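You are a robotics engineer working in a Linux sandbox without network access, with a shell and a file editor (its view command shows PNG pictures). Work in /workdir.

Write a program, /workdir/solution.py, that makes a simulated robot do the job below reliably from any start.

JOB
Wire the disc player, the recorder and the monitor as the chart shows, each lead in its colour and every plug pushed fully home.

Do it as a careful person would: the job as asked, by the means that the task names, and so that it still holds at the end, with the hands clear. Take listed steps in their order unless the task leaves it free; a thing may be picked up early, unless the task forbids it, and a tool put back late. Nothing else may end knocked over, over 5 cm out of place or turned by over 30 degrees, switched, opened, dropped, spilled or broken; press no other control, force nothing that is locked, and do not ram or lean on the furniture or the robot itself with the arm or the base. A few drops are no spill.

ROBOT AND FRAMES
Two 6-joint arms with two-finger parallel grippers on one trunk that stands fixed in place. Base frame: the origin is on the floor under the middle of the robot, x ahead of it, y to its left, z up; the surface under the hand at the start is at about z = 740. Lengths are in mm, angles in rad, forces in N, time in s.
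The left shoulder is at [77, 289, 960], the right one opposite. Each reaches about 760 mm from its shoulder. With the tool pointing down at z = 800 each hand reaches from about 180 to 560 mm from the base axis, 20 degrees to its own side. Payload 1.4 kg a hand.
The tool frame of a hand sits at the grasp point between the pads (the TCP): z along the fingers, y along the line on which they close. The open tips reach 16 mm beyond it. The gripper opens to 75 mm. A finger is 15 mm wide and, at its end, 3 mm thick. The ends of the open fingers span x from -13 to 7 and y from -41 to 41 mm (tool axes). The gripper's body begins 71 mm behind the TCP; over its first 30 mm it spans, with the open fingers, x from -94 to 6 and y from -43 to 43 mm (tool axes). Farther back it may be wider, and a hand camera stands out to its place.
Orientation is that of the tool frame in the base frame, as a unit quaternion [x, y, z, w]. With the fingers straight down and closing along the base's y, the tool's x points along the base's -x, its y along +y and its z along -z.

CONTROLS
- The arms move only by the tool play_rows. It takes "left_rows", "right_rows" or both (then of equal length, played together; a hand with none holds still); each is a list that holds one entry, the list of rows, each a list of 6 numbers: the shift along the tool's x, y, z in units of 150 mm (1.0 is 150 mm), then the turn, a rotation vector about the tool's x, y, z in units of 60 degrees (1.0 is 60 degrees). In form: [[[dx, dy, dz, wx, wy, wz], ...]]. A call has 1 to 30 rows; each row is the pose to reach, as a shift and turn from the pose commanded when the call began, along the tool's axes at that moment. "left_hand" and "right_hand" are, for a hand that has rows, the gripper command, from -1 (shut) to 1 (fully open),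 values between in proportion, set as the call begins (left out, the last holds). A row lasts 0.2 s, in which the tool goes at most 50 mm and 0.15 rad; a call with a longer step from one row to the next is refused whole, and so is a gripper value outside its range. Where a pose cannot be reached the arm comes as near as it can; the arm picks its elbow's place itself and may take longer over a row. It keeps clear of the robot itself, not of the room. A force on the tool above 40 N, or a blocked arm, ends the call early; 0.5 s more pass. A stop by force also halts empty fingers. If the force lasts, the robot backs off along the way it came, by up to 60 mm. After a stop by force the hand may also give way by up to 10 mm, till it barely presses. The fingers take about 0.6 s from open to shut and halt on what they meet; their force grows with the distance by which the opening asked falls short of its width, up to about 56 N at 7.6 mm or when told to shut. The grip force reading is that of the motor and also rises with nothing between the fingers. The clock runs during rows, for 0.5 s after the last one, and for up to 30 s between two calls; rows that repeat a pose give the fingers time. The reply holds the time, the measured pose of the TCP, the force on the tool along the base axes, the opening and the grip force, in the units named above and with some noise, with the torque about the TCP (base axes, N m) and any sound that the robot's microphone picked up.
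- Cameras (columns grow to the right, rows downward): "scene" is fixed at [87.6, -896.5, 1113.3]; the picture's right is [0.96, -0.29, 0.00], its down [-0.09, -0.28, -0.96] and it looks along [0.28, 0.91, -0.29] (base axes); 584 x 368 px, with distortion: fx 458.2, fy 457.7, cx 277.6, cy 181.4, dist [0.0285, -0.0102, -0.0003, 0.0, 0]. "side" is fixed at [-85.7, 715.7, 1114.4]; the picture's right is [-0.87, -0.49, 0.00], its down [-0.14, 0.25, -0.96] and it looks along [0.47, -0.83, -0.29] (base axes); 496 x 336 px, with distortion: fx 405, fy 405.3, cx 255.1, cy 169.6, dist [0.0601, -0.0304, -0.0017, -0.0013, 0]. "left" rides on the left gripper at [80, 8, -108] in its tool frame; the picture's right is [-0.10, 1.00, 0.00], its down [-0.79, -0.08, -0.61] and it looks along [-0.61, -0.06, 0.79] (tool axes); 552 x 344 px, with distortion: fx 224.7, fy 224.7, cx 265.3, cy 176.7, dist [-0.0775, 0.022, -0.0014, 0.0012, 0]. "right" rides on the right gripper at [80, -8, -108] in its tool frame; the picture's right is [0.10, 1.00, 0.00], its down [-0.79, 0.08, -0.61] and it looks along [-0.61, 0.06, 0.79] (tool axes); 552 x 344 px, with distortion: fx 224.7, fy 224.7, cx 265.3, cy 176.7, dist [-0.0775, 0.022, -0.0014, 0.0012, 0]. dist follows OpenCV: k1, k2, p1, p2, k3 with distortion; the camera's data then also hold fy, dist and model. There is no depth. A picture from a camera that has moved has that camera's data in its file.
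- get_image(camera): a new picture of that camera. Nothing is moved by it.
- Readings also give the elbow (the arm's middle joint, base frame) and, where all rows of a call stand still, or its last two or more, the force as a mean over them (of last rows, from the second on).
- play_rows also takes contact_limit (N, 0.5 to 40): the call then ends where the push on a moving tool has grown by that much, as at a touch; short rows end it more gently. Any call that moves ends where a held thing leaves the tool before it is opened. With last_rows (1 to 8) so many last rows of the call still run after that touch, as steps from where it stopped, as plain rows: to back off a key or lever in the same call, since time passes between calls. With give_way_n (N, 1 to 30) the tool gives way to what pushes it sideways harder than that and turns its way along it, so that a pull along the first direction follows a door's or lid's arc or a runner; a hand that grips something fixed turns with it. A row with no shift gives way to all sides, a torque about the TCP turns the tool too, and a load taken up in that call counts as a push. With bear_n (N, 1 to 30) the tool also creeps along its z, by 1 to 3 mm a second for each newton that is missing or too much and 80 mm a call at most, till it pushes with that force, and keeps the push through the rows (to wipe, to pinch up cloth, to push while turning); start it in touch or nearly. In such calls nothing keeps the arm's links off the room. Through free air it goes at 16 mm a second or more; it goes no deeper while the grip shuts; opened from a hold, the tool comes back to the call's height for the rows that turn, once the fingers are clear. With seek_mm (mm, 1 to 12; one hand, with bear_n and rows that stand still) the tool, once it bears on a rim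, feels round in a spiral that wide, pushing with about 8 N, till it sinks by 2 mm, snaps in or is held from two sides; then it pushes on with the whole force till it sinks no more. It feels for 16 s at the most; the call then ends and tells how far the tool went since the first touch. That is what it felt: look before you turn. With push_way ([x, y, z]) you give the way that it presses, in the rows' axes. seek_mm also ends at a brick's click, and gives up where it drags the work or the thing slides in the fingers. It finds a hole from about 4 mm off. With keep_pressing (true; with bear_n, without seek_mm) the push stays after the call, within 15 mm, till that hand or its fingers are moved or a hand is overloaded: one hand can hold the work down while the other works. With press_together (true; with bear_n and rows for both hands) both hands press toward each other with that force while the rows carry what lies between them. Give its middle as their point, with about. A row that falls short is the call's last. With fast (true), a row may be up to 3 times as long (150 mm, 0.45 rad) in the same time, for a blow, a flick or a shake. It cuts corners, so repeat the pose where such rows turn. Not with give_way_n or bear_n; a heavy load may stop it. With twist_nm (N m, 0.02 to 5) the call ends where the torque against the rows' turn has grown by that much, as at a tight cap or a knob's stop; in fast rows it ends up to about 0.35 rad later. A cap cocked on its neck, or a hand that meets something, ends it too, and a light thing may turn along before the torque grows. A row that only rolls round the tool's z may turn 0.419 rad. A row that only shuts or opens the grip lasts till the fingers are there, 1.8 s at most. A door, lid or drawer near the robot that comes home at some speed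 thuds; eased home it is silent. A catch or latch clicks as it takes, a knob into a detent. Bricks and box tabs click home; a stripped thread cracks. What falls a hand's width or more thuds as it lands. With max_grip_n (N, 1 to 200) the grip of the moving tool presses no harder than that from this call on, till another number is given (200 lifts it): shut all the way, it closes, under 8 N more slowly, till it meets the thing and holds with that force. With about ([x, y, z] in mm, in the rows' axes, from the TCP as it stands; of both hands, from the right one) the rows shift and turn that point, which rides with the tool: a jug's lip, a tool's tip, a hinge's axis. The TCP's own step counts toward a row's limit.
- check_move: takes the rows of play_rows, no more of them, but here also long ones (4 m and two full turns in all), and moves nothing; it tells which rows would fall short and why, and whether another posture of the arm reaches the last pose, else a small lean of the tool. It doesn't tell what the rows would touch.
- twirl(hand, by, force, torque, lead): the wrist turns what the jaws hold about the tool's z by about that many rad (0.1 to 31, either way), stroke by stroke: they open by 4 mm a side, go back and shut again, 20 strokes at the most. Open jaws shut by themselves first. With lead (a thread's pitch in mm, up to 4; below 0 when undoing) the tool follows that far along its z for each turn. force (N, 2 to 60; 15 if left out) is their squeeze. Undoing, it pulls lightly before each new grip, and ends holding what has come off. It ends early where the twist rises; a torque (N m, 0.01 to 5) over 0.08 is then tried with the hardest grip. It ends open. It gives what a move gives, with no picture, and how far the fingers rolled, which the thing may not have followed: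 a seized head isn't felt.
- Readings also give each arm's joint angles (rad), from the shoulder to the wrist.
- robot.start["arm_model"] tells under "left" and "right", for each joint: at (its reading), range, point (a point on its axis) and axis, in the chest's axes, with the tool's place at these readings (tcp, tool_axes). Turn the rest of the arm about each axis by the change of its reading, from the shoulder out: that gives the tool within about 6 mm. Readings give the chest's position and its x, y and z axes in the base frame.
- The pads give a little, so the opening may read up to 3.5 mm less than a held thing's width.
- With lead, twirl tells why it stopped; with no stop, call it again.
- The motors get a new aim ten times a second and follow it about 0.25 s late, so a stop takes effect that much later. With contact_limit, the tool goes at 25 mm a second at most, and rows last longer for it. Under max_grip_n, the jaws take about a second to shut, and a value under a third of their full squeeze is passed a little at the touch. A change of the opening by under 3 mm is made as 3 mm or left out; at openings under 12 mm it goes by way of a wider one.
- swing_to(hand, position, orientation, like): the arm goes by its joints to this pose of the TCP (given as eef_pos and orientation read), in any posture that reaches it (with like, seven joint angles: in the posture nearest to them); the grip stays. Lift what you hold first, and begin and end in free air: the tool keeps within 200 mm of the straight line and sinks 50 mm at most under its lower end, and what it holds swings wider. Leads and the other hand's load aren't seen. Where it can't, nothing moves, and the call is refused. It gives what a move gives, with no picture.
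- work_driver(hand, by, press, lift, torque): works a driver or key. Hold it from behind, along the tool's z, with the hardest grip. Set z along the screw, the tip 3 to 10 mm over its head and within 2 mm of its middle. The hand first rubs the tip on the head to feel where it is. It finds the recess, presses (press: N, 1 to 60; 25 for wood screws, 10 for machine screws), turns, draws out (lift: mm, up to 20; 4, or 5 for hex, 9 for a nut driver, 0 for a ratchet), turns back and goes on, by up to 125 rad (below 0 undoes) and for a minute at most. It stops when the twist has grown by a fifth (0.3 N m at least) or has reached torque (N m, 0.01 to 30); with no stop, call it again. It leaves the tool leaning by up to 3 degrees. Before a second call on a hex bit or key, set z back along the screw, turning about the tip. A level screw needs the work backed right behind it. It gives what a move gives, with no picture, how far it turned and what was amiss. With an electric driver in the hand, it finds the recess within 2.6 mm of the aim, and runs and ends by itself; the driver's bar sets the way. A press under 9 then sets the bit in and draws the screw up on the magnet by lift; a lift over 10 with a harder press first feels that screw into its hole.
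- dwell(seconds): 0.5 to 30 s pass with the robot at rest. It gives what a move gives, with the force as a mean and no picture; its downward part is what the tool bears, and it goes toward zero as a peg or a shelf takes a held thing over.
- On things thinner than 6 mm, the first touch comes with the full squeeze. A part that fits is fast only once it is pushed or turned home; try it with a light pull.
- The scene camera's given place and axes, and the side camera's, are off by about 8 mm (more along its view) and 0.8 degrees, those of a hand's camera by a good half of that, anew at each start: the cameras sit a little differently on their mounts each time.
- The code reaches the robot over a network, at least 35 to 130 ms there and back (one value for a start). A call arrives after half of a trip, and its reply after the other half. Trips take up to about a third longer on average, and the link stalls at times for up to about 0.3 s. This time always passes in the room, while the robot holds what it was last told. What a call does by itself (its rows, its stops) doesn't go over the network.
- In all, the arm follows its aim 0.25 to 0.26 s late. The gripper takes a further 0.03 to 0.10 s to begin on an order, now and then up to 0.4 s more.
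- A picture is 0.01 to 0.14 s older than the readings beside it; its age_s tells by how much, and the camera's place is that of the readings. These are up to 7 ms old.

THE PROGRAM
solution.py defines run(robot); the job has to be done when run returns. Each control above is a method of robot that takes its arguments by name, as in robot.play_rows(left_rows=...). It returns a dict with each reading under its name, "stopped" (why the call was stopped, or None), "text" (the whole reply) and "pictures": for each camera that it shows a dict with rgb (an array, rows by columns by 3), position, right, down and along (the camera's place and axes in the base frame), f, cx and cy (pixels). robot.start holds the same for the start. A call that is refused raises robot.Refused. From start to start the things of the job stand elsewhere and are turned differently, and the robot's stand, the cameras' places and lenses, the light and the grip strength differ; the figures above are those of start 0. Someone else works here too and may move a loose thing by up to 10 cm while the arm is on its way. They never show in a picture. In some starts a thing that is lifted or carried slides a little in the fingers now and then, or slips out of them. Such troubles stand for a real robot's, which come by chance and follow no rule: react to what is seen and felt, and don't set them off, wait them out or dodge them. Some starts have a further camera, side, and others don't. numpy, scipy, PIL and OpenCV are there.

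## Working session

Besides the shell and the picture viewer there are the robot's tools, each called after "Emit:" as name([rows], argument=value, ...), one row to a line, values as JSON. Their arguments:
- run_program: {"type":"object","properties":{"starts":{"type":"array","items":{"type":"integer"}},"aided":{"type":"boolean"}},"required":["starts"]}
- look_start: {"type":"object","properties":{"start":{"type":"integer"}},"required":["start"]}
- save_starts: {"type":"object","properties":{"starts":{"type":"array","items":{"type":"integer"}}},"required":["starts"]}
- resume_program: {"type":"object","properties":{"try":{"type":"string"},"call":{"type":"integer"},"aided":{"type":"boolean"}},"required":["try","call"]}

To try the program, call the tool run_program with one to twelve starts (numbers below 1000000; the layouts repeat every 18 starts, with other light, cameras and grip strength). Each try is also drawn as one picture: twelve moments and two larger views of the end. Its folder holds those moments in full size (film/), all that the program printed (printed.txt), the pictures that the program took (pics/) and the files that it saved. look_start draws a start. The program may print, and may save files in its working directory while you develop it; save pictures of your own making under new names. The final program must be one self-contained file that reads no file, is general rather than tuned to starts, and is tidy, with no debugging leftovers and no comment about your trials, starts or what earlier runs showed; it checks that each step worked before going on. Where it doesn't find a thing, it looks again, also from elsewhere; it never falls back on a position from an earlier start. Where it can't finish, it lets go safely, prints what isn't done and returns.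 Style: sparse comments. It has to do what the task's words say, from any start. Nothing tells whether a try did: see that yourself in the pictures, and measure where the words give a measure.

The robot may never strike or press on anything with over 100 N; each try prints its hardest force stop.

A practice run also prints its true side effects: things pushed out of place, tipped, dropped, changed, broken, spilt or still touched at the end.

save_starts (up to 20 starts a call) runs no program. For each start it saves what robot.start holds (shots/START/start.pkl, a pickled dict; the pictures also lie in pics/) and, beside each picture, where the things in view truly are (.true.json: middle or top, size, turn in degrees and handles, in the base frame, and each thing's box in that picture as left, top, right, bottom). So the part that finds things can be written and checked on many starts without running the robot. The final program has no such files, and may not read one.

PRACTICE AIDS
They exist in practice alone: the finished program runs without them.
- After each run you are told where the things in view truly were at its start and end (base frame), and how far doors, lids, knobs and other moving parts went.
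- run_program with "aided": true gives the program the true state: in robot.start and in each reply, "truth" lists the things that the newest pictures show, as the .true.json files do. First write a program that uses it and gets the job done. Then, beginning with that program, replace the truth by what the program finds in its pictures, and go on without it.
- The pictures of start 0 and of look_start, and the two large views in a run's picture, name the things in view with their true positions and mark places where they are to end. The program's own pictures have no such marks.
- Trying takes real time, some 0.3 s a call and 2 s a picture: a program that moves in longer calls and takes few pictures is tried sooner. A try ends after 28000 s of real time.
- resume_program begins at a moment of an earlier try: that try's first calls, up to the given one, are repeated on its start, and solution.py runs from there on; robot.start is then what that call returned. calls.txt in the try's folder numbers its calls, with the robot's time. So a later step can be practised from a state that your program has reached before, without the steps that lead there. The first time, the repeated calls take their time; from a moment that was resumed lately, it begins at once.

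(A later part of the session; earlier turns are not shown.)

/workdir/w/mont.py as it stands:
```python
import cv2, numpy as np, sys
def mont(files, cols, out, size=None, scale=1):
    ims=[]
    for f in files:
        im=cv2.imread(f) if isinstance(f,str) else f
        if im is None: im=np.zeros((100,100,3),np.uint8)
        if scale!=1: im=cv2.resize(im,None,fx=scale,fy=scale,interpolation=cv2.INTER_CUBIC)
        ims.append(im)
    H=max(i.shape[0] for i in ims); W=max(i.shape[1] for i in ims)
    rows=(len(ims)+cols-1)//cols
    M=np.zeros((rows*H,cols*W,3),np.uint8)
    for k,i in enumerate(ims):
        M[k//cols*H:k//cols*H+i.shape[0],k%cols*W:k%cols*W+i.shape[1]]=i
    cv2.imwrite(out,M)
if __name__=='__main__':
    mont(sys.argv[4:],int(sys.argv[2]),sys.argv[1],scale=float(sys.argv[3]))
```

```bash
cd /workdir && sed -n 1,340p w/job.py
```

```text
from plugs import *
from scipy.optimize import linear_sum_assignment

# ---------------------------------------------------------------- the job

CHART = [('red', (0, 'RIGHT OUT'), (1, 'RIGHT IN')),
         ('white', (1, 'AUDIO OUT'), (2, 'AUDIO IN')),
         ('white', (0, 'LEFT OUT'), (1, 'LEFT IN')),
         ('yellow', (0, 'VIDEO OUT'), (1, 'VIDEO IN')),
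         ('black', (1, 'ANT OUT'), (2, 'ANT IN')),
         ('yellow', (1, 'VIDEO OUT'), (2, 'VIDEO IN'))]
CABLE = 325.
PITCH = np.radians(28)
OPEN = 24.
GRIP = np.array([.85, 0, 11.45])  # a held plug's centre in the tool frame
AXIS, LEFT, NORMAL = tool_axes(0, PITCH)  # ahead, left and up of a held plug
FREE = {'yellow': 6.5, 'white': 6.5, 'red': 6.5, 'black': 2.}  # how deep a straight plug goes in with a light push
NARROW = [.02 * k for k in (-1, -2, -3, -4, -5, -4, -3, -2, -1, 0, 1, 2, 1, 0)]  # tilts that rock a plug
WIDE = [.03 * k for k in (-1, -2, -3, -4, -5, -6, -7, -8, -7, -6, -5, -4, -3, -2, -1, 0, 1, 2, 3, 2, 1, 0)]
GRIPS = [(0, PITCH), (0, 0), (np.pi, PITCH), (np.pi, 0)]  # the hand's heading from the plug's, and its pitch


class Failed(Exception):
    pass


class Tangled(Failed):
    """The plug cannot be taken from where it lies."""


class Lead:
    def __init__(self, colour, *sockets):
        self.colour, self.sockets = colour, sockets
        self.open = list(sockets)
        self.plugs, self.misses = [], []


class Job:
    def __init__(self, robot):
        self.robot, self.world = robot, World()
        self.arms = [Arm(robot, side) for side in ('left', 'right')]
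        self.leads = [Lead(*link) for link in CHART]
        self.stands = [10., 12., 15.]  # the push that each device takes without sliding, N
        self.doubtful = []
        for arm, other in zip(self.arms, self.arms[::-1]):
            view = View(robot.start['pictures'][arm.side])
            arm.mount, _ = fit_mount([(view, arm.width)], arm.told_mount(view, *arm.home))
            arm.other = other

    def note(self, *words):
        pass

    # ------------------------------------------------------------ seeing and moving

    def look(self, arm, **options):
        reply = self.robot.get_image(camera=arm.side)
        arm.snapped |= 'snap' in reply['text']
        view = View(reply['pictures'][arm.side])
        p, R = arm.told_mount(view, *arm.chain(arm.q)[:2])
        R = view.R @ R.T
        arm.arrive(arm.solve(view.p - R @ p, R, arm.q))
        view.free = finger_mask(view, arm.mount, arm.width)
        self.world.observe(arm, view, **options)
        view.maps = colour_maps(view)
        return view

    def joints(self, arm, p, R, q=None):
        return arm.solve(p, R, arm.q if q is None else q, lambda q: self.world.tool(arm, q))

    def move(self, arm, poses, opening=None, step=36., **options):
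        """Go straight through the true poses, slowing down at the end."""
        poses = [self.world.tool(arm)] + poses
        turns = [turn_of(a[1].T @ b[1]) for a, b in zip(poses, poses[1:])]
        ends = np.cumsum([0] + [max(np.linalg.norm(b[0] - a[0]), 330 * np.linalg.norm(w), 1e-3)
                                for a, b, w in zip(poses, poses[1:], turns)])
        path, q, s = [], arm.q, 0.
        while s < ends[-1]:
            k = np.searchsorted(ends, s, 'right') - 1
            s = min(s + np.clip(.65 * (ends[-1] - s), 2.5, step), ends[k + 1])
            t = (s - ends[k]) / (ends[k + 1] - ends[k])
            q = self.joints(arm, poses[k][0] + t * (poses[k + 1][0] - poses[k][0]), poses[k][1] @ turn(turns[k] * t), q)
            path.append(q)
        return arm.follow(path, int(step < 10), opening, **options)

    def route(self, arm, p, R, height):
        """Poses that lead up, across in front of the devices, and down to the pose."""
        if arm.other.sign * (self.world.tool(arm.other)[0][1] - p[1]) < 330:
            self.park(arm.other)
        p0, R0 = self.world.tool(arm)
        p, z = np.array(p, float), self.world.table + height
        a, b = p0 + UP * max(z - p0[2], 0), p + UP * max(z - p[2], 0)
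        start, end = (np.array([np.arctan2(-M[0, 1], M[1, 1]), np.arcsin(-M[2, 0])]) for M in (R0, R))
        poses = [(a, R0)]
        n = int(max(np.linalg.norm(b - a) / 40, abs(end - start).max() / .5)) + 1
        for t in np.arange(1, n) / n:
            spot, (yaw, pitch) = a + (b - a) * t, start + (end - start) * t
            if all(self.world.known):
                room = 60 + 50 * (1 - pitch / PITCH)
                spot[0] -= max(room - self.world.clearance(spot + np.outer([-45, 0, 45], [0, 1, 0])).min(), 0)
            poses.append((spot, tool_axes(yaw, pitch)))
        return poses + [(b, R), (p, R)]

    def travel(self, arm, p, R, opening=None, height=110.):
        self.move(arm, self.route(arm, p, R, height), opening, rest=2)

    def park(self, arm):
        if abs(self.world.tool(arm)[0] - [290, 400 * arm.sign, 930]).max() > 40:
            self.travel(arm, [290, 400 * arm.sign, 930], tool_axes(0, 0), 0)

    def scan(self, x, y):
        """A picture from above of the table about this point."""
        arm, spot = self.arms[int(y < 0)], np.array([x - 60, np.clip(y, -480, 480), 920])
        spot[0] -= max(115 - self.world.clearance(spot + np.outer([-60, 0, 60], [0, 1, 0])).min(), 0)
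        spot[0] = np.clip(spot[0], 300, 420)
        self.travel(arm, spot, tool_axes(0, 0), 0)
        view = self.look(arm, doubt=1.5)
        for d in range(3):
            if self.world.missing(view, d):
                found = self.world.recover(arm, view, d)
                self.note('RECOVER', d, found, self.world.place(d))
        return view

    # ------------------------------------------------------------ finding the devices and the leads

    def survey(self):
        """Find the three panels, and with them the errors of both arms."""
        for back, aside, up in ((0, 0, 0), (-30, 70, -20), (20, -60, 20)):
            for arm in self.arms:
                for (x, y, z), yaw, pitch, opening in (((320, 40, 870), 0, 25, 75), ((330, 230, 860), 10, 25, 0),
                                                       ((310, 400, 900), 0, 12, 75)):
                    self.travel(arm, [x - back, (y + aside) * arm.sign, z + up],
                                tool_axes(*np.radians([yaw * arm.sign, pitch])), opening)
                    self.look(arm, search=True)
            if all(self.world.known) and all(map(self.world.calibrated, self.arms)):
                return
        raise Failed('a device was not found')

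    def find_leads(self):
        found = []
        for x, ys in ((0, (-400, -250, -90, 90, 250, 400)), (480, (330, 170, 10, -170, -330))):
            for y in ys:
                found += lying_plugs(self.scan(x, y), self.world, COLOURS)
            found = merged(found)
            if all(sum(p.colour == c and p.worth > .5 for p in found) >= 2 * sum(c == link[0] for link in CHART)
                   for c in COLOURS):
                break
        self.note('found', found)
        for colour in COLOURS:
            leads = sorted((lead for lead in self.leads if lead.colour == colour), key=lambda lead: lead.sockets[0][0])
            plugs = [p for p in found if p.colour == colour][:6]
            plugs += [Plug(colour, self.front_of(lead)) for lead in leads for _ in lead.sockets]
            pairs = min(pairings(plugs, len(leads)), key=lambda pairs: sum(unlike_ends(*pair) for pair in pairs))
            for lead, pair in zip(leads, sorted(pairs, key=lambda pair: -max(pair, key=lambda p: p.worth).centre[1])):
                lead.plugs = pair
                for plug in pair:
                    plug.cable = trace(plug)

    def front_of(self, lead):
        middle = np.mean([self.world.socket(*socket)[0] for socket in lead.sockets], 0)
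        return np.array([middle[0] - 130, middle[1], self.world.table + RADIUS])

    def loop(self, lead):
        """Roughly where the lead hangs once both its plugs are in."""
        (a, way_a), (b, way_b) = (self.world.socket(*socket) for socket in lead.sockets)
        legs = [spot - np.outer((0, 10, 20, 30), way) for spot, way in ((a, way_a), (b, way_b))]
        a, b, t = a - 40 * way_a, b - 40 * way_b, np.linspace(0, 1, 50)[:, None]
        for k in range(20, 260, 4):
            X = (1 - t) ** 2 * (a * (1 + 2 * t) - 3 * t * k * way_a) + t ** 2 * (b * (3 - 2 * t) - 3 * (1 - t) * k * way_b)
            if np.linalg.norm(np.diff(X, axis=0), axis=1).sum() > CABLE:
                break
        return np.vstack([legs[0], X, legs[1][::-1]])

    def loops(self):
        return [self.loop(lead) for lead in self.leads if not lead.open]

    def points(self, leads):
        """Where these leads hang or lie."""
        return np.vstack([np.empty((0, 3))] + [self.loop(lead) for lead in leads if not lead.open]
                         + [spot.centre for lead in leads for plug in lead.plugs for spot in plug.cable]
                         + [plug.points(np.arange(-20, 30, 10)) for lead in leads for plug in lead.plugs])

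    def others(self, lead):
        return self.points([other for other in self.leads if other is not lead])

    def next_lead(self, leads):
        """The lead to begin with, so that no plug has a cable beside or over it when its turn comes."""
        def harm(a, b):
            gaps = np.array([np.linalg.norm((loops[a] - p.centre)[:, :2], axis=1).min() for p in b.plugs])
            middle, way = np.mean([p.centre for p in a.plugs], 0), unit(sum(ahead(p.yaw) for p in a.plugs))
            on_top = any(-170 < (p.centre - middle) @ way < 0 and abs((p.centre - middle) @ np.cross(UP, way)) < 48
                         for p in b.plugs)
            under = np.array([within(loops[a], p.centre) for p in sorted(b.plugs, key=lambda p: -p.centre[1])])
            spanned = np.array([within(loops[a], spot) for spot in loops[b][[2, -3]]])
            wraps = len(under) == 2 and abs(under - (spanned > .5)).sum() * (.7 * under.max() - .4 * under.min())
            return (np.clip((34 - gaps) / 16, 0, 1).sum() + .4 * on_top + wraps
                    + 1.5 * sum(crowding(p, self.points([b])) for p in a.plugs))

        loops = {lead: self.loop(lead) for lead in leads}
        cost = {(a, b): harm(a, b) for a, b in itertools.permutations(leads, 2)}
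        order = min(itertools.permutations(leads),
                    key=lambda order: round(sum(cost[pair] for pair in itertools.combinations(order, 2)), 1))
        self.note('order', [(l.colour, l.sockets[0][0]) for l in order], sum(cost[pair] for pair in itertools.combinations(order, 2)))
        return order[0]

    def assign(self, lead, colour, found):
        """Update the loose plugs of a colour from those found. Tells whether all of this lead's are among them."""
        old = [(other, p) for other in self.leads if other.colour == colour for p in other.plugs]
        cost = np.array([[70. if other is lead else 120.] * (len(found) + len(old)) for other, _ in old], ndmin=2)
        for (i, (other, was)), (j, now) in itertools.product(enumerate(old), enumerate(found)):
            gap = np.linalg.norm(was.centre - now.centre)
            cost[i, j] = (min(.2 * gap, 35) if other is lead else gap) + 20 / (1 + 2 * now.worth)
            cost[i, j] += sum(max(np.linalg.norm(now.centre - s) - CABLE - 30, 0) for s in self.fixed(other))
        picks = linear_sum_assignment(cost)[1]
        if any(other is lead and j >= len(found) for (other, _), j in zip(old, picks)):
            return False
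        for (_, plug), j in zip(old, picks):
            if j < len(found):
                plug.become(found[j])
        return True

    def fixed(self, lead):
        return [self.world.socket(*socket)[0] for socket in lead.sockets if socket not in lead.open]

    def refind(self, lead):
        """Look again for the lead's loose plugs, and note where the others lie now."""
        x, y = np.mean([p.centre for p in lead.plugs], 0)[:2]
        for spot in self.fixed(lead):
            y = np.clip(y, spot[1] - 150, spot[1] + 150)
        colours = [colour for colour in COLOURS if any(other.plugs for other in self.leads if other.colour == colour)]
        found = []
        for dx, dy, least in ((0, 0, .3), (60, 100, .3), (60, -100, .3), (-60, 240, .2), (-60, -240, .12)):
            found = merged(found + lying_plugs(self.scan(x + dx, y + dy), self.world, colours))
            self.note('refind', [p for p in found if p.colour == lead.colour])
            if self.assign(lead, lead.colour, [p for p in found if p.colour == lead.colour and p.worth > least]):
                for colour in colours:
                    if colour != lead.colour:
                        self.assign(None, colour, [p for p in found if p.colour == colour and p.worth > .3])
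                return
        raise Failed('a %s plug was not found' % lead.colour)

    # ------------------------------------------------------------ taking and carrying a plug

    def grasp_pose(self, plug, grip, lift=0., shift=0.):
        R = tool_axes(plug.yaw + grip[0], grip[1])
        return np.r_[plug.centre[:2], self.world.table + RADIUS + lift] + shift - R @ GRIP, R

    def clear(self, p, R):
        """Whether the hand stays off the devices, and the open fingers off the plugs that are in."""
        X = p + HAND @ R.T
        if (self.world.clearance(X) < np.where(X[:, 2] > self.world.table + 92, -20, 8)).any():
            return False
        sockets = [self.world.socket(*s) for lead in self.leads for s in lead.sockets if s not in lead.open]
        x, y, z = ((np.reshape([spot - way * s for spot, way in sockets for s in (5, 15, 25, 35)], (-1, 3)) - p) @ R).T
        front, thick = np.interp(-z, -FINGER_FRONT[:, 2], FINGER_FRONT[:, 0]), np.interp(-z, *(FINGER_BACK * [0, 1, -1]).T[:0:-1])
        return not ((front - 4 < x) & (x < 14) & (abs(y) < OPEN / 2 + thick + 3) & (z < 15)).any()

    def reach(self, arm, p, R):
        return arm.reaches(p, R, lambda q: self.world.tool(arm, q)) - .07

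    def can_grip(self, arm, spot, grip, spare=0.):
        pose = self.grasp_pose(spot, grip)
        return self.clear(*pose) and self.reach(arm, *pose) > -spare

    def locate(self, arm, plug, reach):
        """Correct the plug's place from a near picture. Gives the picture, and how far off the plug was."""
        view = self.look(arm)
        seen = lying_plugs(view, self.world, [plug.colour], plug.centre, reach, plug.yaw)
        self.note('seen', seen)
        best = max(seen, key=lambda p: p.worth - .15 * (np.linalg.norm(p.centre - plug.centre) > 8), default=None)
        if best is None or best.worth < .1 + .15 * (np.linalg.norm(best.centre - plug.centre) > 8):
            return view, None
        gap = np.linalg.norm(best.centre - plug.centre)
        plug.centre, plug.yaw = best.centre, best.yaw
        return view, gap

    def reach_for(self, arm, lead, plug, grip):
        """Bring the open fingers just above the plug, with other cables swept aside."""
        self.travel(arm, *self.grasp_pose(plug, grip, 60), 0)
        above, gap = self.locate(arm, plug, 25)
        if gap is None or not self.can_grip(arm, plug, grip, .05):
            raise Failed('a %s plug had moved' % plug.colour)
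        loops = np.vstack([np.empty((0, 3))] + self.loops())
        shift = next(shift for shift in free_shifts(above, self.world, plug, loops[self.world.clearance(loops) < 75])
                     if all(self.clear(*self.grasp_pose(plug, grip, 16, shift * t)) for t in (.3, .6, 1)))
        self.note('shift', shift)
        self.move(arm, [self.grasp_pose(plug, grip, lift, shift) for lift in (52, 16)])
        if np.linalg.norm(shift) > 3:
            self.move(arm, [self.grasp_pose(plug, grip, 16)], step=8, learn=False)
        if np.linalg.norm(self.world.tool(arm)[0] - self.grasp_pose(plug, grip, 16)[0]) > 10:
            raise Tangled('a cable hung over a %s plug' % plug.colour)
        arm.send([arm.order] * 2, OPEN)
        near, gap = self.locate(arm, plug, 18)
        if gap and gap > 8:
            raise Failed('a %s plug had moved' % plug.colour)
        # Deep shadow looks like black cable, so black counts only where that lead is known to pass.
        black = self.points([other for other in self.leads if other.colour == 'black' != plug.colour])
        colours = COLOURS[:3 + (np.linalg.norm((black - plug.centre)[:, :2], axis=1).min(initial=99) < 25)]
        area = fouling(plug, (above, near), colours)
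        self.note('fouling', area)
        if area > 25 + 15 * len(lead.misses):
            raise Tangled('a cable lay beside a %s plug' % plug.colour)

    def pinch(self, arm, spot, grip, least, most):
        """Grip with the fingertips on the table. Gives the spot in the tool frame."""
        self.move(arm, [self.grasp_pose(spot, grip, lift) for lift in (11, -2.5)], step=6, learn=False)
        p, R = self.world.tool(arm)
        arm.send([arm.q] * 4, 0)
        self.note('held', (spot.centre - p) @ R, arm.width)
        if not least < arm.width < most:
            raise Failed('a %s lead was missed' % spot.colour)
        return (spot.centre - p) @ R

    def haul(self, arm, poses, stage=50., **options):
        """Take what is held through the poses in short stages, so that a cable that has caught is not pulled on."""
        part, width = [], arm.width
        for pose in poses:
            part.append(pose)
            if pose is poses[-1] or np.linalg.norm(pose[0] - self.world.tool(arm)[0]) > stage:
                self.move(arm, part, rest=1 + (pose is poses[-1]), **options)
                part = []
                if arm.width < .6 * width:
                    raise Failed('a lead slipped out')
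                if np.linalg.norm(self.world.tool(arm)[0] - pose[0]) > 16:
                    raise Tangled('a cable caught')

    def carry(self, arm, p, R):
        self.haul(arm, self.route(arm, p, R, 85.))

    def put_down(self, arm, plug, grip):
        self.travel(arm, *self.grasp_pose(plug, grip, 10), height=85.)
        self.move(arm, [self.grasp_pose(plug, grip, -1)], step=5, learn=False)

    def let_go(self, arm):
        arm.send([arm.q] * 3, OPEN)
        p, R = self.world.tool(arm)
        self.move(arm, [(p + UP * 20 - R @ AXIS * 3, R), (p + UP * 45 - R @ AXIS * 25, R)])

    # ------------------------------------------------------------ plugging in

    def socket_pose(self, socket, tip, depth, lift=0., nod=0., swing=0.):
```

```bash
cd /workdir && sed -n 340,700p w/job.py; cat w/dev.py; cat w/stub.py
```

```text
    def socket_pose(self, socket, tip, depth, lift=0., nod=0., swing=0.):
        """The pose that sets the pin's tip so deep in the socket."""
        spot, way = self.world.socket(*socket)
        R = tool_axes(self.world.place(socket[0])[2] + swing, PITCH - nod)
        return spot + way * depth + UP * lift - R @ tip, R

    def felt(self, arm, socket, tip, push=np.zeros(3)):
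        """The pin's tip from the socket, as the arm bends under this push: depth, left, up."""
        q = arm.q - BENDING * (push @ arm.jacobian(arm.q, tip)[:3])
        (p, R), (spot, way) = self.world.tool(arm, q), self.world.socket(*socket)
        return np.array([way, np.cross(UP, way), UP]) @ (p + R @ tip - spot)

    def sight_panel(self, arm, d, **options):
        """A picture that is sure to show where panel d stands."""
        view = self.look(arm, **options)
        return sum(mark[0] == d for mark in view.marks) >= 2 or self.world.recover(arm, view, d)

    def check_grip(self, arm, socket, colour, tip):
        """Carry the plug before its socket, dip it against the table's blue and see where its tip is."""
        for depth, lift in ((-75, 25), (-110, 40)):
            self.carry(arm, *self.socket_pose(socket, tip, depth, lift, PITCH - .1))
            seen = tip_error(self.look(arm), arm.mount, tip, AXIS)
            self.note('tip', seen and seen[0])
            if seen and abs(seen[0] - TIP_SHOWS[colour]) < 5:
                error = seen[0] - TIP_SHOWS[colour]
                rise = error * (.25 if error > 0 else .7)  # a tip that shows high has mostly slid ahead
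                return tip + NORMAL * rise + AXIS * (error - rise * (seen[1] @ NORMAL)) / (seen[1] @ AXIS)
        if seen:
            raise Failed('a %s plug sat askew in the fingers' % colour)
        return tip

    def approach(self, arm, socket, tip):
        """Bring the pin near the socket, guided by the panel's print."""
        self.move(arm, [self.socket_pose(socket, tip, -32, 15), self.socket_pose(socket, tip, -25)], step=25)
        if not self.sight_panel(arm, socket[0]):
            self.move(arm, [self.socket_pose(socket, tip, -90, 35)], rest=2)
            if not self.sight_panel(arm, socket[0]):
                raise Failed('the %s was lost from sight' % PANELS[socket[0]].name.lower())
            self.move(arm, [self.socket_pose(socket, tip, -32, 15), self.socket_pose(socket, tip, -25)], step=25)
            self.look(arm)
        self.move(arm, [self.socket_pose(socket, tip, -12)], step=8)
        self.look(arm)

    def creep(self, arm, socket, tip, *depths):
        arm.creep([self.joints(arm, *self.socket_pose(socket, tip, depth)) for depth in depths])

    def line_up(self, arm, socket, tip):
        """Bring the pin just before the hole."""
        for depths in ((-7,), (-17, -12, -7), (-20, -12, -7)):
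            self.move(arm, [self.socket_pose(socket, tip, depth) for depth in depths], step=8)
            misses = [self.felt(arm, socket, tip)]
            for depth in (-5.5, -4.2, -3):
                if np.linalg.norm(misses[-1][1:]) > .7:
                    self.creep(arm, socket, tip, depth)
                    misses.append(self.felt(arm, socket, tip))
            self.note('aim', *misses)
            if np.linalg.norm(misses[-1][1:]) < 1.3:
                return
        if np.linalg.norm(misses[-1][1:]) > 5:
            raise Tangled('a cable caught')

    def press(self, arm, socket, tip, force, depth=None, down=0., nods=None):
        """Push along the socket, and down, which keeps the device from sliding. With nods, the plug is rocked."""
        way = self.world.socket(*socket)[1]
        push = (way * force - UP * down) / 1000
        depth = self.felt(arm, socket, tip, push)[0] if depth is None else depth
        depth += np.copysign(4, force)
        orders = []
        for k, nod in enumerate(nods or (0, 0)):
            q = self.joints(arm, *self.socket_pose(socket, tip, depth, 0, nod, .03 * (-1) ** k * bool(nods)))
            torque = arm.jacobian(q, tip - AXIS * 5)[:3].T @ push
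            orders.append(q + torque * (1 / STIFFNESS + BENDING))
        if not nods:
            orders += arm.lead(q, self.joints(arm, *self.socket_pose(socket, tip, depth + np.copysign(10, force)), q) - q)
        done = arm.send(orders)
        felt = self.felt(arm, socket, tip, push * done)
        self.note('push', force, down, '%.2f' % min(nods or [0]), felt, 'SNAP' * arm.snapped)
        return felt, done

    def relax(self, arm):
        arm.send([(arm.q + arm.order) / 2, arm.q, arm.q])

    def enter(self, arm, socket, tip):
        """Set the pin into the socket's mouth. Gives how deep it sits, and whether it is in or on the panel."""
        self.creep(arm, socket, tip, *np.linspace(self.felt(arm, socket, tip)[0], 2, 5)[1:])
        first, last = (self.press(arm, socket, tip, force)[0] for force in (3, 7))
        if arm.snapped or (2.5 < last[0] - first[0] and 4 < last[0] < 16 and abs(last[1:]).max() < 4):
            return last[0], True
        self.move(arm, [self.socket_pose(socket, tip, last[0] + 7, -6)], step=4, learn=False)
        self.note('drag', self.felt(arm, socket, tip))
        return last[0], self.felt(arm, socket, tip)[2] > -4.5 and abs(last[1:]).max() < 7 and arm.width > 8

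    def seat(self, arm, socket, tip, depth, due):
        """Rock the plug under a growing push till it snaps home. It should slide freely to the depth due."""
        d, start = socket[0], self.world.socket(*socket)[0]
        for force in (9, 11, 13, 15, 17, 19, 21, 23, 25):
            if arm.snapped:
                break
            wide = force in (15, 21) or (force == 11 and depth < due)
            felt, done = self.press(arm, socket, tip, force, depth, max(force - self.stands[d], 0), WIDE if wide else NARROW)
            if arm.width < 8 or abs(felt[1:]).max() > 9:
                break
            if not arm.snapped and (not done or felt[0] > max(depth, due + 3) + 6):
                self.relax(arm)
                self.world.loosen(d, 8)
                self.sight_panel(arm, d, doubt=2)
                slid = np.linalg.norm(self.world.socket(*socket)[0] - start)
                self.note('slid %.1f' % slid, self.felt(arm, socket, tip))
                if slid > 4:
                    self.stands[d] = max(min(self.stands[d], force) - 3, 6)
                if slid > 25:
                    break
                felt = self.felt(arm, socket, tip)
            depth = felt[0]
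        self.relax(arm)
        self.world.loosen(d, 3)
        return arm.snapped

    def draw_out(self, arm, socket, tip):
        """Pull lightly. Tells whether the plug came free."""
        depth = self.felt(arm, socket, tip)[0]
        for force in (-1, -3, -5, -7):
            if self.press(arm, socket, tip, force, depth, nods=NARROW[::2])[0][0] < min(depth, 0) - 6:
                break
        self.relax(arm)
        return self.felt(arm, socket, tip)[0] < min(depth, 0) - 3

    def plug_in(self, arm, socket, colour, centre):
        """Tells whether the plug was heard to snap home; if not, it has stuck on the way."""
        for offsets in (((0, 0), (0, 2.2), (1.7, 0), (-1.7, 0)), ((0, 0), (0, -2.2), (0, 4.4))):
            tip = self.check_grip(arm, socket, colour, centre + AXIS * TIP[colour])
            for left, up in offsets:
                aim = tip - LEFT * left - NORMAL * up
                self.approach(arm, socket, aim)
                self.line_up(arm, socket, aim)
                arm.snapped = False
                depth, inside = self.enter(arm, socket, aim)
                self.note('ENTER', colour, socket, (left, up), '%.1f' % depth, inside)
                if inside and (self.seat(arm, socket, aim, depth, FREE[colour]) or not self.draw_out(arm, socket, aim)):
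                    self.note('RESULT', socket, 'heard' if arm.snapped else 'SILENT')
                    return arm.snapped
                self.move(arm, [self.socket_pose(socket, tip, -30)], step=15)
                if arm.width < 8:
                    raise Failed('a %s plug slipped out' % colour)
                if inside or abs(depth) > 9:
                    break
                sight = unit(tip - arm.mount[0])
                tip = tip - sight * depth / (sight @ AXIS)  # the camera cannot tell this error
        raise Failed('a %s plug would not go in' % colour)

    def push_home(self, arm, socket, colour):
        """Take a fresh hold of a plug that is part way in, and push it home."""
        tip, depth = GRIP + AXIS * TIP[colour], FREE[colour] + 2
        self.travel(arm, *self.socket_pose(socket, tip, depth - 15, 40), OPEN)
        self.sight_panel(arm, socket[0])
        self.move(arm, [self.socket_pose(socket, tip, depth - 4, 18), self.socket_pose(socket, tip, depth)], step=8)
        arm.send([arm.q] * 4, 0)
        arm.snapped = False
        if 8 < arm.width < 13:
            self.seat(arm, socket, tip, self.felt(arm, socket, tip)[0], 0)
        self.note('PUSH HOME', socket, arm.snapped)
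        self.let_go(arm)
        return arm.snapped

    # ------------------------------------------------------------ the whole

    def trouble(self, lead, spot, others):
        """The cost of gripping here, from what lies near and what has failed here before."""
        return 450 * crowding(spot, others) + 800 * sum(np.linalg.norm(spot.centre - at) < 14 for at in lead.misses)

    def inserting_arms(self, socket):
        return [arm for arm in self.arms if self.reach(arm, *self.socket_pose(socket, GRIP + AXIS * 31, 12)) > 0]

    def holds(self, spot):
        """The arms and grips that can take hold here."""
        arms = sorted(self.arms, key=lambda arm: -arm.sign * spot.centre[1])
        return [(arm, grip) for arm in arms for grip in GRIPS if self.can_grip(arm, spot, grip)]

    def relay(self, lead, plug, socket):
        """The best way to lay a plug anew: the spot to grip, the arm, the grip, the spot's new place and the plug's."""
        loops, arms = self.loops(), self.inserting_arms(socket)
        others = np.vstack([self.others(lead)] + [p.points(np.arange(-40, 30, 10)) for p in lead.plugs if p is not plug]
                           + [spot - np.outer(range(0, 100, 10), ahead(0)) for spot in self.fixed(lead)])
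        moves = []
        for spot in [plug] + plug.cable[3:22:2]:
            if spot is plug:
                ends = [[Plug(plug.colour, self.front_of(lead) + [dx, dy, 0], np.copysign(yaw, plug.yaw))] * 2
                        for dx, dy, yaw in itertools.product((30, 0, -30), range(-300, 301, 30), (0, .7, 1.4))]
            else:
                ends = [trail(plug, spot, -length * ahead(spot.yaw + bend))
                        for length in (45, 80, 115) for bend in np.arange(-3, 4) * .45]
            holds, cost = self.holds(spot), self.trouble(lead, spot, others) + 2 * np.linalg.norm(spot.centre - plug.centre)
            for place, result in ends * bool(holds):
                extra = (np.linalg.norm(place.centre - spot.centre) * .6 + self.trouble(lead, result, others)
                         - 4 * np.linalg.norm((others - result.centre)[:, :2], axis=1).min(initial=40)
                         + sum(10 * max(np.linalg.norm(p.centre - s) - 220, 0) for s in self.fixed(lead) for p in (place, result))
                         + sum(400 * (within(loop, spot.centre) - within(loop, place.centre)) ** 2
                               + 150 * within(loop, result.centre) for loop in loops))
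                moves.append((cost + extra, spot, holds, place, result))
        best = np.inf, None
        for cost, spot, holds, place, result in sorted(moves, key=lambda move: move[0]):
            if cost > best[0]:
                break
            hold = next((hold for hold in holds if self.can_grip(hold[0], place, hold[1])), None)
            if hold and self.clear(*self.grasp_pose(place, hold[1], shift=(spot.centre - place.centre) / 2)):
                if not any(self.can_grip(arm, result, GRIPS[0]) for arm in arms):
                    cost += 350 if self.clear(*self.grasp_pose(result, GRIPS[0])) else 900
                best = min(best, (cost, (spot, *hold, place, result)), key=lambda b: b[0])
        return best[1]

    def choose(self, lead):
        """The lead's next step, as a method and its arguments."""
        others, options = self.others(lead), []
        for plug, socket in itertools.product(lead.plugs, lead.open):
            cost, spot = 0., self.world.socket(*socket)[0]
            for mate in (p for p in lead.plugs if p is not plug):
                side = 1 if socket == lead.sockets[0] else -1
                beyond = side * (spot[1] - mate.centre[1])
                cost += np.linalg.norm(mate.centre - spot) + 900 * (side * (plug.centre[1] - mate.centre[1]) < 0)
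                cost += 600 * (beyond < 45) + 400 * (abs(beyond) < 45 and self.world.clearance(mate.centre) < 100)
            options.append((cost + 1500, plug, socket, None))
            for arm in self.inserting_arms(socket):
                if self.can_grip(arm, plug, GRIPS[0]):
                    options.append((cost + self.trouble(lead, plug, others) - .05 * arm.sign * spot[1], plug, socket, arm))
        for _, plug, socket, arm in sorted(options, key=lambda option: option[0]):
            if arm:
                return self.connect, plug, plug, arm, GRIPS[0], socket
            relay = self.relay(lead, plug, socket)
            if relay:
                return self.lay_anew, plug, *relay
        raise Failed('a %s plug lies out of reach' % lead.colour)

    def take(self, lead, plug, arm, grip):
        """Lift a plug off the table. Gives its centre in the tool frame."""
        self.reach_for(arm, lead, plug, grip)
        centre = self.pinch(arm, plug, grip, 8, 13)
        p, R = self.world.tool(arm)
        self.haul(arm, [(p + UP * 25 - ahead(plug.yaw) * 12, R)])
        return centre

    def connect(self, lead, plug, spot, arm, grip, socket):
        centre = self.take(lead, spot, arm, grip)
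        if not self.plug_in(arm, socket, lead.colour, GRIP + AXIS * (AXIS @ (centre - GRIP))):
            self.let_go(arm)
            if not self.push_home(arm, socket, lead.colour):
                self.doubtful.append(socket)
        lead.open.remove(socket)
        lead.plugs.remove(plug)

    def lay_anew(self, lead, plug, spot, arm, grip, place, result):
        """Carry the plug to a better place, or draw it there by its cable, keeping low so as to tie no knot."""
        if spot is plug:
            self.take(lead, plug, arm, grip)
            self.carry(arm, *self.grasp_pose(place, grip, 40))
            self.put_down(arm, place, grip)
        else:
            self.travel(arm, *self.grasp_pose(spot, grip, 16), 0)
            arm.send([arm.order] * 2, OPEN)
            self.pinch(arm, spot, grip, .5, 5)
            shift = place.centre - spot.centre
            self.haul(arm, [self.grasp_pose(trail(plug, spot, shift * t)[0], grip, lift)
                            for t, lift in ((.1, 7), (.4, 7), (.7, 7), (1, 2))], 20., step=12, learn=False)
        plug.centre = result.centre

    def attempt(self, lead, step, plug, spot, arm, grip, *goal):
        try:
            step(lead, plug, spot, arm, grip, *goal)
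        except (Failed, self.robot.Refused) as why:
            print('Trying again:', why)
            self.note('FAILED', why)
            lead.misses += [spot.centre] * (1 + isinstance(why, Tangled))
            if 8 < arm.width < 20 and self.world.tool(arm)[0][2] > self.world.table + 30:
                self.put_down(arm, spot, grip)
            for d in range(3):
                self.world.loosen(d, 3)
        self.let_go(arm)

    def wire(self, lead):
        for _ in range(8):
            if lead.open:
                self.refind(lead)
                choice = self.choose(lead)
                self.note('next', choice[0].__name__, choice[1], choice[2] is not choice[1] and choice[2], choice[3].side, np.degrees(choice[4]), choice[5:])
                self.attempt(lead, *choice)

    def inspect(self):
        """Reopen any socket that is seen to be empty."""
        for y in (-280, -120, 40, 200, 360):
            empty = [mark[:2] for mark in self.scan(0, y).marks if mark[2] == 0 and mark[4] > .82]
            self.note('empty', empty)
            for lead in self.leads:
                for d, label in lead.sockets:
                    if (d, PANELS[d].sockets[label][0]) in empty and (d, label) not in lead.open:
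                        lead.open.append((d, label))
                        lead.plugs.append(Plug(lead.colour, self.front_of(lead)))

    def work(self):
        self.survey()
        self.find_leads()
        for _ in range(3):
            waiting = [lead for lead in self.leads if lead.open]
            while waiting:
                lead = self.next_lead(waiting)
                waiting.remove(lead)
                try:
                    self.wire(lead)
                except Failed as why:
                    print('Put off:', why)
                    self.note('PUT OFF', why)
            self.inspect()
            if not any(lead.open for lead in self.leads):
                break

    def finish(self):
        for lead in self.leads:
            for d, label in lead.open:
                print('Not done: no %s plug in %s of the %s' % (lead.colour, label, PANELS[d].name.lower()))
        for arm in self.arms:
            self.park(arm)


def run(robot):
    job = Job(robot)
    try:
        job.work()
    except (Failed, robot.Refused) as why:
        print('Stopped:', why)
    finally:
        job.finish()
import sys,time,pickle,traceback,builtins
sys.path.insert(0,'/workdir/w')
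import job
from job import *
np.set_printoptions(precision=1,suppress=True,linewidth=200)
rad=np.radians
Plug.__repr__=lambda p:'<%s %.0f %.0f %.0f° w%.2f>'%(p.colour,p.centre[0],p.centre[1],np.degrees(p.yaw),p.worth)
_dbg=[]
def dbg(*a):
    if not _dbg: _dbg.append(open('dbg.txt','w'))
    _dbg[0].write(' '.join(str(x) for x in a)+'\n');_dbg[0].flush()
class Cap(Exception): pass
class Counted:
    cap=1000
    def __init__(s,r,n=0): s.r=r;s.n=n;s.start=r.start;s.Refused=r.Refused;s.truth=None;s.moves=[]
    def __getattr__(s,k):
        f=getattr(s.r,k)
        def g(**kw):
            s.n+=1
            if s.n>s.cap: raise Cap()
            r=f(**kw)
            if k=='get_image': s.last=r
            extra=[l for l in r.get('text','').split('\n') if ('out of reach' in l or not l.startswith(('left','right','time','chest','stops so far'))) and k!='get_image']
            if extra or r.get('stopped'): dbg('   TEXT',s.n,r.get('stopped'),extra)
            return r
        return g
class Dev(Job):
    def __init__(s,robot):
        s.log=[];s.moves=[];s.t0=time.time();Job.__init__(s,Counted(robot))
    def note(s,*w): dbg('[%d #%d]'%(s.robot.n,len(s.log)-1),*w)
    def look(s,a,**kw):
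        w=s.world;b=w.camera(a,a.q);v=Job.look(s,a,**kw);r=s.robot.last;f=sys._getframe(1).f_code.co_name
        pic=dict(r['pictures'][a.side]);pic['rgb']=cv2.imencode('.png',pic['rgb'])[1]
        jump=v.p+140*v.R[:,2]-b[0]-140*b[1][:,2]
        s.log.append(dict(side=a.side,tag=f,pic=pic,q=a.q,order=a.order,play=a.play,width=a.width,pose=(v.p,v.R),mount=a.mount,x=w.x.copy(),truth=r.get('truth'),tool=w.tool(a),n=s.robot.n,marks=len(v.marks),jump=jump,lead=getattr(s,'now',None)))
        if np.linalg.norm(jump)>8 or len(v.marks)<3: s.note('   look',f,a.side,len(v.marks),'jump',jump)
        return v
    def move(s,a,poses,*x,**kw):
        q0=a.q;ok=Job.move(s,a,poses,*x,**kw);p,R=s.world.tool(a)
        s.moves.append(dict(side=a.side,q0=q0,q=a.q,order=a.order,target=s.joints(a,*poses[-1]),lag=a.lag.copy(),err=p-poses[-1][0],kw=kw,tag=sys._getframe(1).f_code.co_name,slack=a.slack(a.q)))
        if np.linalg.norm(p-poses[-1][0])>7: s.note('   move',a.side,poses[-1][0],'err',p-poses[-1][0])
        return ok
    def wire(s,lead):
        if not lead.open: return
        s.now=lead.colour;s.snap('lead%d'%s.leads.index(lead));s.note('==== lead',lead.colour,lead.sockets,'t %.0f'%(time.time()-s.t0));return Job.wire(s,lead)
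    def refind(s,lead):
        s.cur=lead;s.snap('p%d'%s.robot.n);return Job.refind(s,lead)
    def true(s,arm,socket,*w):
        T=s.robot.get_image(camera=arm.side).get('truth') or [];spot=s.world.socket(*socket)[0]
        T=[t for t in T if t['name']==s.now+' plug' and t['centre'][2]>760]
        if not T: return
        t=min(T,key=lambda t:np.linalg.norm(np.array(t['centre'])-spot))
        s.note('   true',*w,t['centre'],'tilt',t['tilt']-90,'yaw',t['yaw']+90)
    def enter(s,arm,socket,tip):
        r=Job.enter(s,arm,socket,tip)
        if not r[1] or r[0]<4: s.true(arm,socket)
        return r
    def connect(s,lead,plug,spot,arm,grip,socket):
        Job.connect(s,lead,plug,spot,arm,grip,socket);s.after=socket
    def let_go(s,arm):
        Job.let_go(s,arm)
        if getattr(s,'after',None): s.after=None;s.look(arm)
    def snap(s,name):
        dbg('SNAP',name,'call',s.robot.n)
        for a in s.arms: a.robot=None
        for l in s.leads:
            for p in l.plugs: p.view=None
        pickle.dump({**{k:v for k,v in s.__dict__.items() if k not in('robot','log','moves')},'n':s.robot.n},open('snap_%s.pkl'%name,'wb'))
        for a in s.arms: a.robot=s.robot
    def save(s):
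        pickle.dump(s.log,open('log.pkl','wb'));pickle.dump(s.moves,open('moves.pkl','wb'));dbg('END t %.0f calls %d'%(time.time()-s.t0,s.robot.n))
def resume(robot,run,name,cls=Dev):
    st=pickle.load(open('/workdir/runs/%s/snap_%s.pkl'%(run,name),'rb'))
    c=cls.__new__(cls);c.__dict__.update(st);c.robot=Counted(robot,st['n']);c.log=[];c.moves=[];c.t0=time.time()
    for a in c.arms: a.robot=c.robot
    return c
import sys; sys.path.insert(0,'/workdir/w')
from dev import *
def run(robot):
    c=Dev(robot)
    try: c.work();c.finish()
    except (Failed,Cap) as why: print('Stopped',repr(why))
    finally: c.save()
```

```bash
cd /workdir && ls runs | tail -30; cat w/sg.py; cat w/rep.py; cat w/show.py; nproc
```

```text
028_start6
029_start7
030_start2
031_start11
031_start2
031_start4
031_start6
031_start8
031_start9
032_start2
033_start2
034_start2
035_start2
036_start4
037_start4
038_start6
039_start12
039_start13
039_start14
039_start15
039_start16
039_start3
040_start2
041_start2
042_start2
043_start2
044_start6
045_start6
046_start8
047_start8
import sys,re,glob
d=sorted(glob.glob('/workdir/runs/%s*'%sys.argv[1]),key=len)[0]
for a,b in zip(map(int,sys.argv[2::2]),map(int,sys.argv[3::2])):
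  n=0;out=[]
  for l in open(d+'/dbg.txt').read().split('\n'):
    m=re.match(r'\[(\d+) ',l) or re.match(r' *TEXT (\d+)',l)
    if m: n=int(m[1])
    if a<=n<=b and not l.startswith('SNAP') and 'heard: snap' not in l:
        l=re.sub(r' +',' ',l).replace('[ ','[').replace(' ]',']').replace('np.float64','')
        if 'TEXT' in l: l=l[:80]
        m=re.search(r'push (\S+) (\S+) (\S+) \[(.*)\] ?(SNAP)?',l)
        if m:
            w='%s%s%s:%s%s'%(m[1],'/%.0f'%float(m[2]) if float(m[2]) else '',' n%s'%m[3] if float(m[3]) else '',m[4].replace(' ',','),' SNAP' if m[5] else '')
            if out and ' push ' in out[-1]: out[-1]+=' | '+w
            else: out.append('[%d] push '%n+w)
        else: out.append(re.sub(r'(\d\.\d\d)\d+',r'\1',l)[:220])
  print('\n'.join(out));print()
import sys,re,glob
for d in sorted(glob.glob('/workdir/runs/%s*'%sys.argv[1])):
    try: t=open(d+'/dbg.txt').read()
    except: continue
    ok=len(re.findall('RESULT.*heard',t));print('=====',d.split('/')[-1],'heard',ok,re.findall('END.*',t),'F',' '.join(re.findall(r'push (\S+) .*SNAP',t)))
    for l in t.split('\n'):
        if re.search('FAILED|PUT OFF|SILENT|drag|stopped in|thud|lay_anew|out of reach|RECOVER|slid|ENTER.*False|PUSH HOME| true',l): print('  ',re.sub(r' +',' ',l)[:170])
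import sys;sys.path.insert(0,'/workdir/w')
from dev import *
from mont import mont
import glob
def load(run):
    L=pickle.load(open(sorted(glob.glob('/workdir/runs/%s*/log.pkl'%run),key=len)[0],'rb'))
    for l in L:
        if l['pic']['rgb'].ndim<3: l['pic']['rgb']=cv2.imdecode(l['pic']['rgb'],1)
    return L
def view_of(l):
    v=View(l['pic']);v.p,v.R=l['pose'];v.free=finger_mask(v,l['mount'],l['width']);v.maps=colour_maps(v);return v
def world_of(l):
    w=World();w.x=l['x'].copy();w.known=[True]*3;return w
NEAR=(156,90,416,290)
def show(run,sel,cols=3,crop=None,scale=1,out='/workdir/w/a.png',gain=1.2):
    L=load(run);ims=[]
    for i,l in enumerate(L):
        if not (sel(i,l) if callable(sel) else i in sel): continue
        im=l['pic']['rgb'][::-1,::-1,::-1]
        if crop: im=im[crop[1]:crop[3],crop[0]:crop[2]]
        im=cv2.resize(np.clip(im*gain,0,255).astype(np.uint8),None,fx=scale,fy=scale,interpolation=cv2.INTER_CUBIC)
        cv2.putText(im,'%d %s %s'%(i,l['side'][0],l['tag']),(4,16),0,.55,(0,255,0),1);ims.append(im)
    mont(ims,cols,out)
2
```

```bash
cd /workdir && python3 w/sg.py 039_13 600 760 | cut -c1-220
```

```text
Traceback (most recent call last):
  File "/workdir/w/sg.py", line 2, in <module>
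    d=sorted(glob.glob('/workdir/runs/%s*'%sys.argv[1]),key=len)[0]
      ~~~~~~~~~~~~~~~~~~~~~~~~~~~~~~~~~~~~~~~~~~~~~~~~~~~~~~~~~~^^^
IndexError: list index out of range
```

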